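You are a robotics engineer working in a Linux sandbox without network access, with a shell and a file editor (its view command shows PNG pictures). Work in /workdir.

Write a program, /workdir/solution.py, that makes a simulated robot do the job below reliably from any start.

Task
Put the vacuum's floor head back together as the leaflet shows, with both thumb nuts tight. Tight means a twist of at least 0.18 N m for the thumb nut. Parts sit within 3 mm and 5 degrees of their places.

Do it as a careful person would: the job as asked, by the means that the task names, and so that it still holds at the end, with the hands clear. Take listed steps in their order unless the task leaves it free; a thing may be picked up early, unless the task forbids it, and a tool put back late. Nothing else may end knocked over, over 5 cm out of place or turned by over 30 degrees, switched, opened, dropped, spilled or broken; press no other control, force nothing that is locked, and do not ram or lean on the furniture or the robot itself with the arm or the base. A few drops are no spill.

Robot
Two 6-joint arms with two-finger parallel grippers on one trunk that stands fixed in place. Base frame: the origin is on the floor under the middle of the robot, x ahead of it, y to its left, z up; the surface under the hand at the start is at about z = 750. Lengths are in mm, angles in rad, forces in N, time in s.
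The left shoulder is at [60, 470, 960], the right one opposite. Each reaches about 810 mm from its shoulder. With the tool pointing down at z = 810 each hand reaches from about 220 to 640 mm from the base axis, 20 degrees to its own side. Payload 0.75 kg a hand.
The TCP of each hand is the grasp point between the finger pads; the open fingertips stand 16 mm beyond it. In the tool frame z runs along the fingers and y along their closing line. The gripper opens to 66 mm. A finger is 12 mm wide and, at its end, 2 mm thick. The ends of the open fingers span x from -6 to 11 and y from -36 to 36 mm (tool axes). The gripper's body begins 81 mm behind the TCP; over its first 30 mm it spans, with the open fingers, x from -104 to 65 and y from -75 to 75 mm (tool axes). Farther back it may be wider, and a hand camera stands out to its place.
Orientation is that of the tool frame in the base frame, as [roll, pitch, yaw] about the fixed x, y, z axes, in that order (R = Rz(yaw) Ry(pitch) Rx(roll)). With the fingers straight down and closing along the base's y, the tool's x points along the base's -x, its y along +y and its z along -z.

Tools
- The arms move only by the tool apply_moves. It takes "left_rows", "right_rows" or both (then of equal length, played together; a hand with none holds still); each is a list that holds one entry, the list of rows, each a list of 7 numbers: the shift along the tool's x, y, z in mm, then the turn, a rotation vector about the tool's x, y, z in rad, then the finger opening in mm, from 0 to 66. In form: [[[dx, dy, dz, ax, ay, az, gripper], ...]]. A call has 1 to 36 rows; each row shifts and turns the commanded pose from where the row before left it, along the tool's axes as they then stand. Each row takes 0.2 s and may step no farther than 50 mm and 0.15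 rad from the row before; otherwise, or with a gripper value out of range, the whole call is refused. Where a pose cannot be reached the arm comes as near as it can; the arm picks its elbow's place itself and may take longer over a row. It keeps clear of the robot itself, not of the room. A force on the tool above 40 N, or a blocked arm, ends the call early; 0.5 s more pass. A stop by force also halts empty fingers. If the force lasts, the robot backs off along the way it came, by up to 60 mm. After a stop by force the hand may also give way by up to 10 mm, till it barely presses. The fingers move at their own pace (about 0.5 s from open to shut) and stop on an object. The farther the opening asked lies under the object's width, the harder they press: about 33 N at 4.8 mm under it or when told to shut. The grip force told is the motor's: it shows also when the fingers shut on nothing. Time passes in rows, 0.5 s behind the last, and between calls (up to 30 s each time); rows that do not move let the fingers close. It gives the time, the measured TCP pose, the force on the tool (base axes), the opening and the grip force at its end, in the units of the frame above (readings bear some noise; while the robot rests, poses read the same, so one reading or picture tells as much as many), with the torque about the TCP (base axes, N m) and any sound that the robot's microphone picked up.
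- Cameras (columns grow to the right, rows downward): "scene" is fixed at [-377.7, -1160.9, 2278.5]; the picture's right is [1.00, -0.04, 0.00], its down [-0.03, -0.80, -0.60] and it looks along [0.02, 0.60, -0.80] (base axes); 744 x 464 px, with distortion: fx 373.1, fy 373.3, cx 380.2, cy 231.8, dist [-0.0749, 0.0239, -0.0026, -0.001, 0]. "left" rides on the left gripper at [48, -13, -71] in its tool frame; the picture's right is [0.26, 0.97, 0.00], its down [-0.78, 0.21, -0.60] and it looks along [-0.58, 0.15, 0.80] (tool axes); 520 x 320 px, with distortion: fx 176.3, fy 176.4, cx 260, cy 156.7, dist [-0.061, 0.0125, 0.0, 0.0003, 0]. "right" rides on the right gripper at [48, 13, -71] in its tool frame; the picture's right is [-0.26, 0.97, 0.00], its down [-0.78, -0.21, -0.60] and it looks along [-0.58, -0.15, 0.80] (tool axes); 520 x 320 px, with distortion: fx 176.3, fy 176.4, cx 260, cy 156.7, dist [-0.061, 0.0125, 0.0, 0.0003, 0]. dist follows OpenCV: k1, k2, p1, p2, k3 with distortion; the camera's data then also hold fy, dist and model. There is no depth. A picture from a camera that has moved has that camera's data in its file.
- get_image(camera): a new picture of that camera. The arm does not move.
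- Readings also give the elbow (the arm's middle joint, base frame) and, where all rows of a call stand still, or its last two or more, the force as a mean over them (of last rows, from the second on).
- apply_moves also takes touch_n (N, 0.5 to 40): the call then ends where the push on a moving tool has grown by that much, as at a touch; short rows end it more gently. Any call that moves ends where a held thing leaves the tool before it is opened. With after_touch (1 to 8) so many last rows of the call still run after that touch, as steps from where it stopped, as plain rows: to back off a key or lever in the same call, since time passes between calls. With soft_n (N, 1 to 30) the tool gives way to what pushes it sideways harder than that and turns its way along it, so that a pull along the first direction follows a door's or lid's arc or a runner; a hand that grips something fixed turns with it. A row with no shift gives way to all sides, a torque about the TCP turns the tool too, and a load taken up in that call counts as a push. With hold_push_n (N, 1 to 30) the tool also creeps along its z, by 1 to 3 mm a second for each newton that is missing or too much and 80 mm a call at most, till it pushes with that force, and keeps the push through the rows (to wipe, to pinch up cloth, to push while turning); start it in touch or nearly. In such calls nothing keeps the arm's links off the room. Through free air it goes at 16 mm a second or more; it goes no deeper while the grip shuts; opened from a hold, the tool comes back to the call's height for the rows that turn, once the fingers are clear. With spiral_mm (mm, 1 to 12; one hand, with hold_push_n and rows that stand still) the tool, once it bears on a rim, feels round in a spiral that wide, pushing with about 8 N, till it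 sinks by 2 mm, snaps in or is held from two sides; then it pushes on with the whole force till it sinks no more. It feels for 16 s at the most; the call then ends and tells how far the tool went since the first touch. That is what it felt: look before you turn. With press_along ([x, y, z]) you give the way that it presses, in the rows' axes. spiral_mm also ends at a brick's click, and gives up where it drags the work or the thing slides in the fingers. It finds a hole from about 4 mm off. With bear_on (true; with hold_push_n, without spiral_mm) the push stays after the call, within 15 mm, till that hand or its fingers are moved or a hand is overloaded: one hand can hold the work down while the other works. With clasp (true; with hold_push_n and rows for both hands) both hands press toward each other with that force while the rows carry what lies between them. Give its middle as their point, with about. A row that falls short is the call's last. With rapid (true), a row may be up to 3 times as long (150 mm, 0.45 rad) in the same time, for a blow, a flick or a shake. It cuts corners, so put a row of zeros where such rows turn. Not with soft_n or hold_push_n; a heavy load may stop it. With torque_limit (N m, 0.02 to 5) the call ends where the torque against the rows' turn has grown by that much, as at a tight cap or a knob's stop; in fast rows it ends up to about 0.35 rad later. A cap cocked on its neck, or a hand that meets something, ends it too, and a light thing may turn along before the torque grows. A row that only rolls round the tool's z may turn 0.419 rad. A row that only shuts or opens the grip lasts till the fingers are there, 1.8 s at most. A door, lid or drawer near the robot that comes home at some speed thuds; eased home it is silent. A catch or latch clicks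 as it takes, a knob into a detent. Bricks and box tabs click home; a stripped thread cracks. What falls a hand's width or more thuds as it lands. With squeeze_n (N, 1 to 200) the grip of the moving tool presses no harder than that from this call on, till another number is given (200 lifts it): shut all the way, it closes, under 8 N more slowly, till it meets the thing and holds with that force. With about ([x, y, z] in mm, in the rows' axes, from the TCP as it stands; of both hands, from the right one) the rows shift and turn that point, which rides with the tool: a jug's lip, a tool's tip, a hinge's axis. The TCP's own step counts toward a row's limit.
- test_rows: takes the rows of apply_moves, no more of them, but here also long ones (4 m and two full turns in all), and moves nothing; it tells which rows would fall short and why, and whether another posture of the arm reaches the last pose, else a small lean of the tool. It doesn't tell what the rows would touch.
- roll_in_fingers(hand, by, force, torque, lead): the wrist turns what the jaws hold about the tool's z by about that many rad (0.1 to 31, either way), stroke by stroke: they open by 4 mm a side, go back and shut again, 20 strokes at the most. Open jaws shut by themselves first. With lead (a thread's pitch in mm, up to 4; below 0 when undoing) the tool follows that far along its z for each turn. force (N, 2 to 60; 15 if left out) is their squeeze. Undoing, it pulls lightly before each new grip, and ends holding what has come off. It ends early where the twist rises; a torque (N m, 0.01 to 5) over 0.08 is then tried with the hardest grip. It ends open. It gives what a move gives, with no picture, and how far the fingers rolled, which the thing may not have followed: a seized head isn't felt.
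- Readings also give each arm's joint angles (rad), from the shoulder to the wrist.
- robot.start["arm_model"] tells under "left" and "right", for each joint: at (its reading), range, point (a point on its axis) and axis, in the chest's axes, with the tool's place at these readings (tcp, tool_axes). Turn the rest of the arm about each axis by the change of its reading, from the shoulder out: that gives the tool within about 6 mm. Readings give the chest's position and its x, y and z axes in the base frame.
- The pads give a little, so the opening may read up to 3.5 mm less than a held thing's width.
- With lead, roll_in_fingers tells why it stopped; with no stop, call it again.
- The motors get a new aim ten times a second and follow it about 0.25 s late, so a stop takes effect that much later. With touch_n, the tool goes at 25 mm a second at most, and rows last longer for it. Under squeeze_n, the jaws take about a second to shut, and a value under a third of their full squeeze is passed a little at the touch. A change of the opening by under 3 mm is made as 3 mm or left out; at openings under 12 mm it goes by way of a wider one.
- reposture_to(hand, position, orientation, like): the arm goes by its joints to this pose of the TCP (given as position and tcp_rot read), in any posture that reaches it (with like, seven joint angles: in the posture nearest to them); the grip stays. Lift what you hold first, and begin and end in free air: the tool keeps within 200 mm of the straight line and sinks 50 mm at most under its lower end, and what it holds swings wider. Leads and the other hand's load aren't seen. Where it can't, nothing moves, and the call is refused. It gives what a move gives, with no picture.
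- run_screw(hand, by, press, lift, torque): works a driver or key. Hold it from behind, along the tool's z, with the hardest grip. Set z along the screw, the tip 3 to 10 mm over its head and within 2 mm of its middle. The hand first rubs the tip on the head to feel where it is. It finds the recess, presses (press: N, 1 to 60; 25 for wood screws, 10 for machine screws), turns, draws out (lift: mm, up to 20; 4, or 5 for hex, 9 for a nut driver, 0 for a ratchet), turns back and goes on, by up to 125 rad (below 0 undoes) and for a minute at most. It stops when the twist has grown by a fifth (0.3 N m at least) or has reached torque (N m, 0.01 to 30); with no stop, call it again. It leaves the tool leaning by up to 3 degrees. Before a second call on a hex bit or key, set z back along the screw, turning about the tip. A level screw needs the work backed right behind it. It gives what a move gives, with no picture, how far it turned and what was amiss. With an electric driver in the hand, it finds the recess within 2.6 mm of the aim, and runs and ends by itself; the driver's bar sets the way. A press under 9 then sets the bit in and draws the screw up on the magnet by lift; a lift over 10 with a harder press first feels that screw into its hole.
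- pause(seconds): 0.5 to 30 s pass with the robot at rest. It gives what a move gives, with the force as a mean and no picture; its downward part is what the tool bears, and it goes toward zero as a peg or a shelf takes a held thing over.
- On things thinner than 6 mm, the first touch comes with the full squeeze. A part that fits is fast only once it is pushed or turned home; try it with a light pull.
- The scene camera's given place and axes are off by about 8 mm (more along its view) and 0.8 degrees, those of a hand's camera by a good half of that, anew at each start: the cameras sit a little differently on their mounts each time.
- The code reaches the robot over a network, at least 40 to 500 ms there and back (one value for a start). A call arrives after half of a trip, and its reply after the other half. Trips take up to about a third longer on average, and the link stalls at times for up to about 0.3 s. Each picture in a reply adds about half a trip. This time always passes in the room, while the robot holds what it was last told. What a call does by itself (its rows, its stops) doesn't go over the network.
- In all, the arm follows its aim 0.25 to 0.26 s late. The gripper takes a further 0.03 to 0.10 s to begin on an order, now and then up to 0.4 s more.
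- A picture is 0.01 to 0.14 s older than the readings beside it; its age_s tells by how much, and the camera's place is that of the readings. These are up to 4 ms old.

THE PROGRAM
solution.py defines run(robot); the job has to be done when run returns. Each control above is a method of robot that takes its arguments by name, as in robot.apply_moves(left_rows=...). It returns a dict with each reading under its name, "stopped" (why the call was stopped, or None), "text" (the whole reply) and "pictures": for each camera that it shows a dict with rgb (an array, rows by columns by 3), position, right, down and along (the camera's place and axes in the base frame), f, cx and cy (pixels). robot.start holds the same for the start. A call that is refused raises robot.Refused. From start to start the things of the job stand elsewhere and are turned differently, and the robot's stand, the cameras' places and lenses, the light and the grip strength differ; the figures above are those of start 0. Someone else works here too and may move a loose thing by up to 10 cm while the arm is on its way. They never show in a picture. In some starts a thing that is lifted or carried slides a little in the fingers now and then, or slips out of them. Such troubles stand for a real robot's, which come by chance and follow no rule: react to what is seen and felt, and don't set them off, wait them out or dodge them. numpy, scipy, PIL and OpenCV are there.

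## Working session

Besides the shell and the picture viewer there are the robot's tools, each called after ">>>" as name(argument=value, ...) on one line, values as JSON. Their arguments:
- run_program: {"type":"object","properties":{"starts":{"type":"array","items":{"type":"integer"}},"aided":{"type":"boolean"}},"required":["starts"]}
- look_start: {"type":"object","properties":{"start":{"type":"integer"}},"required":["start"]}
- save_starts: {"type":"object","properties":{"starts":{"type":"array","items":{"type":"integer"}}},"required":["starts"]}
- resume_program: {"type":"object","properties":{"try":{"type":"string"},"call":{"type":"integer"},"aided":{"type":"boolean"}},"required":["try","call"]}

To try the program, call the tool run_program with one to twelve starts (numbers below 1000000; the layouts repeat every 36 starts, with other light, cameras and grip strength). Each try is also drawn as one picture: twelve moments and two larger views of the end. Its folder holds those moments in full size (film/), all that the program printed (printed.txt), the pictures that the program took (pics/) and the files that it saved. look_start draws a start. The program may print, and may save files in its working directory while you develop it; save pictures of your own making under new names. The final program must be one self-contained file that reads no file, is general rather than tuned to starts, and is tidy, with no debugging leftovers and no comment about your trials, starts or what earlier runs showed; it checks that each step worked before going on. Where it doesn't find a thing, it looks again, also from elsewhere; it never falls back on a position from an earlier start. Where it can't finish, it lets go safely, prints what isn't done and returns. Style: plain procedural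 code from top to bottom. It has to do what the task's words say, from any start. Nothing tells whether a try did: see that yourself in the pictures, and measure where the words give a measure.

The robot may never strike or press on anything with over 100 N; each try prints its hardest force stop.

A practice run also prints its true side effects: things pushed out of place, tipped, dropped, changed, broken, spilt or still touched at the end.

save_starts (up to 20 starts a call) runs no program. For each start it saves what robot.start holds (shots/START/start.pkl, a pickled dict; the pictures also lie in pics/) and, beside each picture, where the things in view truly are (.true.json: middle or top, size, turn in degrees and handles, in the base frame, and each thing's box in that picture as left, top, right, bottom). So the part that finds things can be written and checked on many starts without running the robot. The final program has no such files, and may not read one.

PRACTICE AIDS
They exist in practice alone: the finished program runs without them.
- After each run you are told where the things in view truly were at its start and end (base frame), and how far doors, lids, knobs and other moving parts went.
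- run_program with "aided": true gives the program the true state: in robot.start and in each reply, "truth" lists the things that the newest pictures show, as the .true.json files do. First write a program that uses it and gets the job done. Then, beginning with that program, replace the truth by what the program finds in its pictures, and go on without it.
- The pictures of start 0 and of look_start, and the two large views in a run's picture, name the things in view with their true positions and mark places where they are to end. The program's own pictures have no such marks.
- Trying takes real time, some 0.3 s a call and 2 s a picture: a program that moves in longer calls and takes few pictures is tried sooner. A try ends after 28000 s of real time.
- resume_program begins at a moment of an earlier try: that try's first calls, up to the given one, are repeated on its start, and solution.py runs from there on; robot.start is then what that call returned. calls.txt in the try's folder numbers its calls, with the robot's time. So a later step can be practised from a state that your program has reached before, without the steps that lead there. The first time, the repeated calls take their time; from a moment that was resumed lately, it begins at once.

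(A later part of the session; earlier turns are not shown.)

```bash
cd /workdir; cat src/i_board.py src/hook.py xs.py x6.py x1.py; cat t24.py dv.py; cat mk
```

```text
# ---------------------------------------------------------------- sliding the board

def shove(hand, way, down, slack):
    """Moves the fingertips by way, bearing down with down N; after some slack the board comes along."""
    start, ahead, gone = tip_at(hand), 0, 0
    while gone < norm(way) - 10 and ahead < gone + 90:
        target = min(ahead, norm(way))
        q = joints_for(hand, shifted(start, unit(way) * target))
        force = (10 + (ahead - target) / 4) * unit(way) - down * Z
        command(hand, q + slopes(hand, q)[:, :3] @ force / STIFFNESS, step=.02)
        ahead, gone = ahead + 8, gap(start, tip_at(hand))[:3] @ unit(way)
        say("shove", ahead, G(start, tip_at(hand)), np.round(S.reply[hand + "_mean force"]))
    relax(hand)
    moved = gap(start, tip_at(hand))[:3] - slack * unit(way)
    S.cal[:2] += (turn(S.cal[3] * Z) @ moved)[:2]


def haul_board(goal):
    """Draws the board to where both arms reach the whole housing, by the housing's near wall."""
    way = turn(-S.cal[3] * Z) @ np.r_[goal - S.cal[:2], 0]
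    options = []
    for hand in HANDS:
        for y in np.arange(-90, 91, 10):
            for lean in (0, .1, .2, .3):
                for yaw in (np.pi / 2, -np.pi / 2):
                    T = downward(carry(S.housing.T, (-88, y, 10)), yaw, -lean * SIDE[hand] * X)
                    if reaches(hand, T, before(T), shifted(T, way)) and finger_room(T, 24, S.housing) > 4:
                        twist = abs(np.cross(T[:3, 3], way)[2]) / 320 ** 2
                        options.append((10 * twist + lean + .05 * abs(joints_for(hand, T)[5]), len(options), hand, T))
    if not options:
        raise Trouble("the housing is out of reach")
    _, _, hand, T = min(options)
    say("haul", hand, way, T[:3, 3], T[:3, 2])
    S.grip[hand] = 24
    travel(hand, before(T))
    look(hand)
    glide(hand, before(T), backed(T, 12), speed=50)
    settle(hand, T[:3, 3], 1.5)
    if not 1 < jaws(hand, 0) < 10:
        raise Trouble("the fingers missed the housing's wall")
    shove(hand, way, 5, 2)
    jaws(hand, 20)
    glide(hand, raised(hand, backed(tip_at(hand), 50), 0), speed=50)
    loosen_board(30)
    find_board(hand, first_time=False)


def push_board(way):
    """Pushes the board along x or y, with the shut fingertips on the mat against the housing."""
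    along = unit(way)
    aside = np.clip(wrap(S.cal[3] - S.home[2]) * 280 ** 2 / norm(way), -60, 60)
    place = carry(S.housing.T, (-102, aside, 3) if along[0] else (-5, -137 * along[1], 3))
    way = way + 22 * along
    options = []
    for hand in HANDS:
        for yaw in np.arange(4) * np.pi / 2:
            for lean in (.3, .4, .5, .6):
                T = downward(place, yaw, lean * np.cross(along, Z))
                if (reaches(hand, T, before(T), shifted(T, way), before(shifted(T, way)))
                        and finger_room(shifted(T, 7 * along), 0, None) > 1):
                    options.append((strain(hand, T) + strain(hand, shifted(T, way)) + lean, len(options), hand, T))
    if not options:
        raise Trouble("the housing is out of reach")
    _, _, hand, T = min(options)
    say("push", hand, way, T[:3, 3], T[:3, 2])
    S.grip[hand] = 0
    travel(hand, before(T))
    glide(hand, backed(T, 12), speed=50)
    settle(hand, T[:3, 3], 2)
    shove(hand, way, 6, 14)
    S.grip[hand] = 0
    glide(hand, raised(hand, before(tip_at(hand)), 0), speed=50)
    S.grip[hand] = 66
    loosen_board(12)
    for yaw in (-1.57, -.8, 0):
        T = vantage(hand, (-90, 90 * SIDE[hand], 0), 250, yaw * SIDE[hand])
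        if T is not None:
            travel(hand, T)
            view = look(hand)
            if view.located:
                return measure_housing([view])
    raise Trouble("the board was lost from sight")


def return_board():
    """Pushes the board back to where it lay, stopping a little short of the things behind it."""
    for axis in (1, 0, 1, 0):
        way = turn(-S.cal[3] * Z) @ np.r_[S.home[:2] - [14, 0] - S.cal[:2], 0]
        say("return", way, S.cal[3] - S.home[2])
        if abs(way[axis]) > 16 and (axis == 1 or way[0] > 0):
            push_board(way * np.eye(3)[axis])
    if norm(S.home[:2] - S.cal[:2]) > 42:
        raise Trouble("the board is not back in its place")


# ---- dev only
import pickle, time, traceback, os
np.set_printoptions(precision=2, suppress=True, linewidth=220)
LOG=[]
class Spy:
    def __init__(s,r): s.r=r; s.start=r.start; s.Refused=r.Refused; s.n=0; LOG.append(('start',{},r.start))
    def __getattr__(s,name):
        def f(**kw):
            out=getattr(s.r,name)(**kw); s.n+=1; LOG.append((name,kw,out))
            if name!='get_image':
                ex=' | '.join(l for l in out['text'].split('\n') if not l.startswith(('left_','right_','chest','clock','stops so far')) and 'joints allow' not in l)
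                if ex: print(f'   [{s.n}] {name}:',ex[:VERB])
            return out
        return f
VERB=260
KEEP={}
def dump():
    pickle.dump(LOG,open('log.pkl','wb')); pickle.dump(KEEP,open('keep.pkl','wb'))
def truth(cam='scene'):
    r=S.robot.get_image(camera=cam); T=r.get('truth') or []
    return T['things'] if isinstance(T,dict) else T
KIND={'bearing block':'block','small wheel':'wheel','brush roller':'roller','sole plate':'plate','thumb nut':'nut','floor head housing':'housing'}
def true_parts(L=None):
    L=L or truth()
    b=[t for t in L if 'board' in t['name']][0]; B=flat(*b['centre'][:2],759,np.radians(b['yaw']+90)); P=[]
    for t in L:
        k=KIND.get(t['name'])
        if k and k!='housing': P.append(SimpleNamespace(kind=k,T=inv(B)@flat(*t['centre'],np.radians(t['yaw']+(90 if k=='plate' else 0))),tilt=t['tilt']))
    return P
def tell(kind=None):
    print('  TRUE',' | '.join(f"{p.kind} {p.T[:3,3].round(1)} {np.degrees(heading(p.T[:3,0])):.0f} t{p.tilt}" for p in true_parts() if kind in (None,p.kind)))
def store(v,parts=(),tag=''):
    KEEP.setdefault('views',[]).append({**{k:x for k,x in v.__dict__.items() if k in('hand','q','K','dist','width','located','cam','tip')},'rgb':v.rgb.astype(np.uint8),'free':v.free.astype(np.uint8),'parts':[SimpleNamespace(kind=p.kind,T=p.T.copy()) for p in parts],'tag':tag})
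def G(A,B):
    g=gap(A,B); return f"{g[:3].round(1)} {(g[3:]*1000).round(0)}"
def save_state():
    KEEP['S']={k:v for k,v in S.__dict__.items() if k not in('robot','reply','views')}; KEEP['cal']=S.cal; KEEP['mount']=S.mount
def short(x):
    if isinstance(x,(float,np.floating)): return f'{x:.2f}' if abs(x)<3 else f'{x:.1f}'
    if isinstance(x,(list,tuple)): return '('+' '.join(map(short,x))+')'
    return str(x)
def say(*a): print(f'[{S.robot.n}]',*map(short,a))
def note(tag,part,T,share,count,views):
    if LOUD: say('  ',tag,part.kind,G(part.T,T),f'{share:.2f} {count}')
    for v in views: store(v,[SimpleNamespace(kind=part.kind,T=T)],f'{S.robot.n} {tag} {part.kind} {share:.2f}')
LOUD=True
def checkpoint(name):
    pickle.dump({'n':S.robot.n,'S':{k:v for k,v in S.__dict__.items() if k not in('robot','reply','views')}},open(f'cp_{name}.pkl','wb')); print('CHECKPOINT',name,S.robot.n)
def restore(robot,run,name):
    import glob
    c=pickle.load(open(glob.glob(f'/workdir/runs/{run}*/cp_{name}.pkl')[0],'rb')); S.__dict__.update(c['S']); S.robot=Spy(robot); S.robot.n=c['n']; S.reply=robot.start
def spy(view,lost,miss,count,share,information,odd):
    if GRID or odd>40 or count<7: say("     grid",int(lost),miss[:3].round(1),(miss[3:]*1000).round(),f"{count:.0f} {share:.2f} odd {odd:.0f}")
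GRID=False
def seats():
    L=[]
    for kind,x,y,z,yaw in (('block',-62,116.4,22,np.pi/2),('roller',-62,0,24.2,np.pi/2),('wheel',-2,98.3,25.5,np.pi/2),('plate',-30,0,37,0),('nut',-2,52.3,40,0)):
        L+=[SimpleNamespace(kind=kind,T=flat(x,y*SIDE[h],z,yaw),hands=[h]) for h in HANDS] if y else [SimpleNamespace(kind=kind,T=flat(x,y,z,yaw),hands=list(HANDS))]
    return L
def install(seat):
    for _ in range(3):
        part=max([p for p in S.parts if p.kind==seat.kind and not p.done],key=lambda p:p.T[1,3]*SIDE[seat.hands[0]])
        try: g=take(part,seat)
        except Trouble as e:
            say(e); h=S.out; S.held=None; jaws(h,66); glide(h,raised(h,tip_at(h),80)); refit(part,[look(h)],[5,5,2,.03,.03,.1]); continue
        if g.direct:
            place=seating(g.hand,part.kind,part.grip,seat)[1]
            globals()['insert_'+part.kind](g.hand,part,place); part.T=S.housing.T@place; part.done=True
            S.grip[g.hand]=66; travel(g.hand,shifted(tip_at(g.hand),10*Z)); v=look(g.hand); refit(part,[v],[1.5,1.5,2,.03,.03,.03]); tell(part.kind); return
        put_down(g.hand,part,g.opening,g.taker)
def seats():
    L=[]
    for kind,x,y,z,yaw in (('block',-62,116.4,22,np.pi/2),('roller',-62,0,24.2,np.pi/2),('wheel',-2,98.3,25.5,np.pi/2),('plate',-30,0,37,0),('nut',-2,52.3,40,0)):
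        L+=[SimpleNamespace(kind=kind,T=flat(x,y*SIDE[h],z,yaw),hands=[h]) for h in HANDS] if y else [SimpleNamespace(kind=kind,T=flat(x,y,z,yaw),hands=list(HANDS))]
    return L
def install(seat):
    for _ in range(3):
        part=max([p for p in S.parts if p.kind==seat.kind and not p.done],key=lambda p:p.T[1,3]*SIDE[seat.hands[0]])
        g=take(part,seat)
        if g.direct:
            place=seating(g.hand,part.kind,part.grip,seat)
            globals()['insert_'+part.kind](g.hand,part,place); part.T=S.housing.T@place; part.done=True
            S.grip[g.hand]=66; travel(g.hand,shifted(tip_at(g.hand),10*Z)); v=look(g.hand); refit(part,[v],[1.5,1.5,2,.03,.03,.03]); tell(part.kind); return
        put_down(g.hand,part,g.opening,g.taker)
def run(robot):
    begin(Spy(robot))
    try:
        S.parts=true_parts(); S.housing=SimpleNamespace(kind='housing',T=flat(-1.5,0)); S.held=None
        for p in S.parts: p.done=False
        for h in HANDS:
            find_board(h)
            for x,y,yaw in ((0,300,-1.57),(0,100,-1.57),(-120,230,0)): travel(h,vantage(h,(x,y*SIDE[h],0),250,yaw*SIDE[h])); look(h)
        checkpoint('found')
        haul_board(np.array([445.,0])); say(S.cal[:4]*[1,1,1,100]); checkpoint('hauled')
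        for i,seat in enumerate(seats()[:6]):
            install(seat); checkpoint(f's{i}')
    except Exception: traceback.print_exc(file=__import__('sys').stdout)
    save_state(); dump()
def run(robot):
    begin(Spy(robot))
    try:
        V=[]; KEEP['true']=true_parts()
        for h in HANDS:
            find_board(h); V+=survey(h); print(h,S.cal[:3].round(),''.join(str(int(v.located)) for v in V))
    except Exception: traceback.print_exc(file=__import__('sys').stdout)
    KEEP['views']=[{**{k:x for k,x in v.__dict__.items() if k not in('smooth','mat')},'rgb':v.rgb.astype(np.uint8),'free':v.free.astype(np.uint8)} for v in V]; KEEP['cal']=S.cal; KEEP['mount']=S.mount
    KEEP['true2']=true_parts(); LOG.clear(); dump()
def say(*a): pass
def note(*a): pass
def spy(view,lost,miss,count,share,information,odd):
    print(f'{count:.0f}/{share:.2f}/{odd:.0f}',end=' ')
from dv import *
ALL=['plate','roller']+2*['nut','wheel','block']
def err(p,T):
    t=min([t for t in T if t.kind==p.kind],key=lambda t:norm(t.T[:3,3]-p.T[:3,3]),default=None)
    if t is None: return np.full(3,99.),0,0,0
    a=p.T[:3,2] if p.kind=='nut' else p.T[:3,0]
    per={'plate':2*np.pi}.get(p.kind,np.pi)
    tilt=np.degrees(np.arccos(abs(p.T[2,2])) if p.kind=='nut' else np.arcsin(abs(p.T[2,0])) if p.kind in('wheel','roller') else np.arccos(min(1,p.T[2,2])))
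    return p.T[:3,3]-t.T[:3,3],0 if p.kind=='nut' else np.degrees(wrap(heading(a)-heading(t.T[:3,0]),per)),tilt,t.tilt
if __name__=='__main__':
  for n in eval(sys.argv[1]):
    V,T=data(n); t0=time.time(); S.dbg={}
    for v in V: mask_parts(v)
    find_parts(V,ALL); print(n,f'{time.time()-t0:.0f}s',len(T))
    for k,L in S.dbg.items():
        for p in L:
            d,yaw,tilt,tt=err(p,T); chosen=any(p is q for q in S.parts)
            bad=chosen and (norm(d)>(5 if k=='plate' else 3) or abs(yaw)>6 or abs(tilt-tt)>10 and k!="roller")
            if len(sys.argv)>2 or bad or chosen and sum(p.dbg[:2])<.75 or not chosen and sum(p.dbg[:2])>.6:
                print('  ','BAD' if bad else ' + ' if chosen else ' - ',k,p.T[:3,3].round(),d.round(1),f'yaw {yaw:.0f} tilt {tilt:.0f}/{tt:.0f}',' '.join(f'({a:.2f} {b:.2f} {c})' for a,b,c in p.all))
import pickle,sys,os,time,glob,numpy as np,cv2
os.system('cd /workdir; cat src/[a-z]_*.py > sol.py')
from sol import *
from dev import montage,gam
from lay import layout
np.set_printoptions(precision=2,suppress=True,linewidth=220)
KIND={'bearing block':'block','small wheel':'wheel','brush roller':'roller','sole plate':'plate','thumb nut':'nut','floor head housing':'housing'}
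def revive(v):
    v=SimpleNamespace(**v); v.rgb=v.rgb.astype(np.float32); v.free=v.free.astype(np.float32); v.smooth=cv2.GaussianBlur(v.rgb,(0,0),.6); return v
def keep(run):
    K=pickle.load(open(glob.glob(f'/workdir/runs/{run}*/keep.pkl')[0],'rb')); K['views']=[revive(v) for v in K.get('views',[])]
    if 'cal' in K: S.cal,S.mount=K['cal'],K['mount']
    return K
def true_parts(L):
    b=[t for t in L if 'board' in t['name']][0]; B=flat(*b['centre'][:2],759,np.radians(b['yaw']+90)); P=[]
    for t in L:
        k=KIND.get(t['name'])
        if k=='housing': P.append(SimpleNamespace(kind=k,T=np.eye(4),tilt=0))
        elif k: P.append(SimpleNamespace(kind=k,T=inv(B)@flat(*t['centre'],np.radians(t['yaw']+(90 if k=='plate' else 0))),tilt=t['tilt']))
    return P
def overlay(v,parts,sc=3,g=.7,others=True):
    im=cv2.resize(gam(v.rgb,g),None,fx=sc,fy=sc,interpolation=cv2.INTER_CUBIC)
    for p in parts:
        for u in edges_seen(v,p.kind,p.T,[o for o in parts if o is not p] if others else ())[1]: cv2.circle(im,tuple(((u+.5)*sc-.5).round().astype(int).tolist()),1 if sc>2.5 else 0,(0,255,255),-1)
    return im
def crop(v,parts,place,half=40,sc=5,g=.6):
    c=project(v,np.array(place,float)).round().astype(int); im=np.pad(overlay(v,parts,sc,g),((200*sc,200*sc),(200*sc,200*sc),(0,0))); c=np.clip(c,-100,[620,420])+200
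    return im[(c[1]-half)*sc:(c[1]+half)*sc,(c[0]-half)*sc:(c[0]+half)*sc]
def data(n):
    K=pickle.load(open(f'/workdir/data/{n}.pkl','rb')); S.cal,S.mount=K['cal'],K['mount']; S.out=S.held=None
    S.housing,S.parts=SimpleNamespace(kind='housing',T=flat(-1.5,0)),[]
    return [revive(v) for v in K['views']],K['true']
#!/bin/bash
cd /workdir; cat src/[a-z]_*.py > sol.py; cat sol.py src/hook.py "$@" > solution.py; python -c "import solution"
```

View /workdir/start0/pics/000_scene.png

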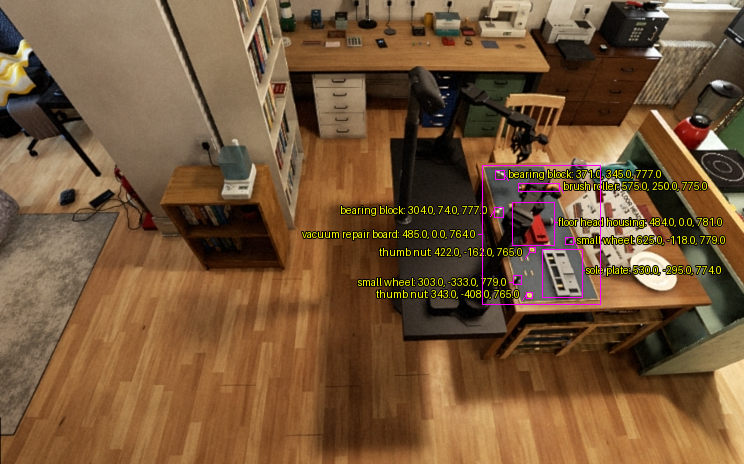

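```bash
cd /workdir; cat lay.py; python lay.py; cat t25.py
```

```text
import json,glob,sys,pickle,numpy as np
def layout(s):
    seen={}
    for c in ['scene','left','right']:
        for t in json.load(open(f'/workdir/shots/{s%36}/pics/000_{c}.true.json'))['things']:
            seen[(t['name'],tuple(t['centre']))]=t
    return [seen[k] for k in sorted(seen)]
SHORT={'bearing block':'B','small wheel':'W','brush roller':'R','sole plate':'P','thumb nut':'N'}
if __name__=='__main__':
  for s in range(36):
    L=layout(s); b=[t for t in L if 'board' in t['name']][0]['centre']
    out=f'{s} ({b[0]:.0f},{b[1]:.0f})'
    for t in L:
        if t['name'] in SHORT:
            c=np.array(t['centre'])-[b[0],b[1],759]
            out+=f" {SHORT[t['name']]}{c[0]:.0f},{c[1]:.0f},{c[2]:.0f}"+(f"/{t['yaw']:.0f}" if t['name']!='thumb nut' else '')+(f"t{t['tilt']:.0f}" if t['tilt'] else '')
    print(out)
0 (485,0) B-181,74,18/138 B-114,345,18/52 R90,250,16/-178 W-182,-333,20/-46 W140,-118,20/130 P45,-295,15/-90 N-142,-408,6 N-63,-162,6
1 (485,0) B-174,52,18/84 B-160,236,18/177 R38,283,16/132 W-179,-222,20/-131 W-170,-296,20/13 P45,-295,15/-90 N-186,-351,6 N-53,-429,6
2 (485,-50) B-203,144,9/12 B-144,334,18/-90 R-25,285,16/178 W-141,-340,20/57 W-76,-212,20/46 P87,-295,13/-109t2 N-167,-258,6 N-127,-140,6
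3 (535,0) B-164,125,18/129 B-133,336,18/68 R45,270,16/-16 W-173,-208,20/-9 W-163,28,20/52 P45,-295,15/-90 N-171,-156,6 N120,-135,6
4 (485,50) B-172,138,18/29 B-139,-36,18/178 R-50,236,16/-47t9 W-138,-149,20/139 W-116,-432,20/124 P45,-295,15/-90 N-106,-359,6 N-53,-257,6
5 (485,50) B-154,209,18/29 B-151,51,18/29 R34,375,16/134 W-74,-222,20/33 W139,-310,20/165 P45,-295,15/-90 N-196,-335,2t43 N-185,-397,6
6 (535,50) B-147,289,18/164 B-127,356,18/-176 R44,248,16/-50 W-138,38,20/155 W-58,-340,20/-13 P45,-295,15/-90 N-200,-353,0t25 N-84,-417,6
7 (485,-50) B-180,318,18/28 B-169,34,18/124 R40,370,16/62 W-172,-349,20/-134 W-142,-113,20/-93 P115,-291,7/-88 N-147,-167,6 N134,-134,6
8 (485,50) B-181,297,18/-151 B-119,277,18/132 R82,328,16/70 W-179,-337,20/-164 W-167,-26,20/-115 P45,-295,15/-90 N-199,-212,1t33 N-114,-254,6
9 (485,50) B-183,58,18/93 B-182,215,18/-102 R65,358,16/97 W-171,-350,20/66 W-86,-161,20/-175 P45,-295,15/-90 N-86,-427,6 N-54,-214,6
10 (485,-50) B-175,128,18/147 B-126,336,18/-168 R-105,345,16/102t67 W-176,-340,20/-117 W-129,-405,20/-1 P45,-295,15/-90 N131,-107,6 N136,-158,6
11 (485,50) B-164,-83,18/57 B-143,14,18/11 R-55,351,16/-118 W-60,-168,20/-28 W130,-92,20/-173 P45,-295,15/-90 N-196,-278,3t43 N-110,-428,6
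12 (485,100) B-172,97,18/-72 B-128,237,18/61 R53,352,16/-173 W-144,40,20/-123 W-91,-188,20/-122 P132,-357,10/-10t3 N-130,-322,6 N-89,-243,6
13 (485,50) B-164,177,18/107 B-122,72,18/-180 R98,301,16/-156 W-68,-363,20/0 W-52,-188,20/176 P45,-295,15/-90 N-181,-148,6 N-155,-446,2t44
14 (535,50) B-189,126,18/82 B-143,190,18/-177 R132,336,16/106t21 W-162,-79,20/179 W-148,-431,20/153 P45,-295,15/-90 N-67,-194,6 N151,-233,6
15 (485,-50) B-182,226,18/27 B-137,52,18/-127 R76,325,16/131 W-105,-418,20/-83 W-60,-290,20/-9 P45,-295,15/-90 N-179,-117,6 N-144,-274,6
16 (485,50) B-170,-47,18/179 B-109,171,18/-50 R99,407,16/119t67 W-184,37,20/-58 W-179,-342,20/-2 P87,-340,15/-94 N-181,-243,6 N-119,-336,6
17 (585,100) B-182,-87,18/-155 B-114,177,18/-16 R39,302,16/-18 W-173,-368,20/-6 W-157,51,20/42 P45,-295,15/-90 N-86,-336,6 N134,-257,6
18 (485,-50) B-134,83,18/-64 B-124,231,18/85 R49,327,16/-17 W-121,-183,20/-1 W-53,-208,20/160 P97,-301,16/-82t7 N-196,-196,3t42 N-196,-55,2t44
19 (485,-50) B-180,268,18/121 B-136,180,18/-32 R87,276,16/24 W-139,-110,20/38 W-56,-315,20/-95 P45,-295,15/-90 N-157,-271,6 N-138,-395,6
20 (535,-50) B-158,179,18/123 B-134,305,18/2 R2,361,18/112t1 W-174,-393,20/-146 W-78,-295,20/-90 P45,-295,15/-90 N-146,-323,6 N154,-132,6
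21 (535,-50) B-185,-10,18/-160 B-157,124,18/-155 R66,342,16/-170t42 W-187,-113,20/-116 W-64,-171,20/-14 P104,-272,15/88 N-171,-415,6 N-119,-434,6
22 (485,-50) B-166,281,18/104 B-163,155,18/-163 R-67,334,16/76 W-150,-327,20/41 W-79,-307,20/-172 P45,-295,15/-90 N-168,-260,6 N-61,-195,6
23 (535,-50) B-175,338,18/54 B-127,338,18/-173 R22,181,16/11 W-155,32,20/-3 W-152,-266,20/47 P45,-295,15/-90 N-81,-180,6 N128,-77,6
24 (535,100) B-155,79,18/104 B-128,19,18/171 R-84,322,16/4 W-133,-388,20/-10 W138,-210,20/-5 P45,-295,15/-90 N-177,-181,6 N-85,-156,6
25 (485,0) B-142,226,18/28 B-137,371,18/-19 R29,328,16/60 W-175,-279,20/92 W-151,-17,20/13 P45,-295,15/-90 N-151,-438,6 N138,-117,6
26 (535,0) B-188,199,18/129 B-105,387,18/-130 R59,314,16/30 W-130,-140,20/-32 W130,-98,20/-106 P99,-331,15/91 N-178,-381,6
27 (485,0) B-185,134,18/63 B-134,137,18/-162 R-71,299,16/24 W-149,40,20/72 W-135,-318,20/-44 P45,-295,15/-90 N-145,-377,6 N-131,-165,6
28 (535,0) B-180,347,18/-93 B128,112,18/-143 R72,272,16/116 W-134,-365,20/-4 W-70,-225,20/151 P78,-352,13/2t3 N-196,-170,2t46 N-131,-179,6
29 (485,-50) B-182,182,18/122 B-158,-106,18/89 R-5,201,16/-3 W-143,22,20/3 W-93,-321,20/-178 P45,-295,15/-90 N-71,-386,6 N-45,-302,6
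from dv import *
ims=[]
kind=sys.argv[1]
for n,xy in eval(sys.argv[2]):
    V,T=data(n); t=min([t for t in T if t.kind==kind],key=lambda t:norm(t.T[:2,3]-xy)); row=[]
    for v in best_views(V,t.T[:3,3]):
        mask_parts(v); L=likeness(v)[KINDS.index(kind)]; c=project(v,t.T[:3,3]).round().astype(int)+40
        a=np.pad(gam(v.rgb,.7),((40,40),(40,40),(0,0)))[c[1]-26:c[1]+26,c[0]-26:c[0]+26]; b=np.pad((L*255).astype(np.uint8),40)[c[1]-26:c[1]+26,c[0]-26:c[0]+26]
        row+=[a,np.dstack([b]*3)]
    while len(row)<8: row.append(row[0]*0)
    ims.append(cv2.resize(np.hstack(row),None,fx=3.5,fy=3.5,interpolation=cv2.INTER_CUBIC))
cv2.imwrite('pics/a.png',np.vstack(ims)[...,::-1])Traceback (most recent call last):
  File "/workdir/lay.py", line 11, in <module>
    L=layout(s); b=[t for t in L if 'board' in t['name']][0]['centre']
                   ~~~~~~~~~~~~~~~~~~~~~~~~~~~~~~~~~~~~~~^^^
IndexError: list index out of range
```

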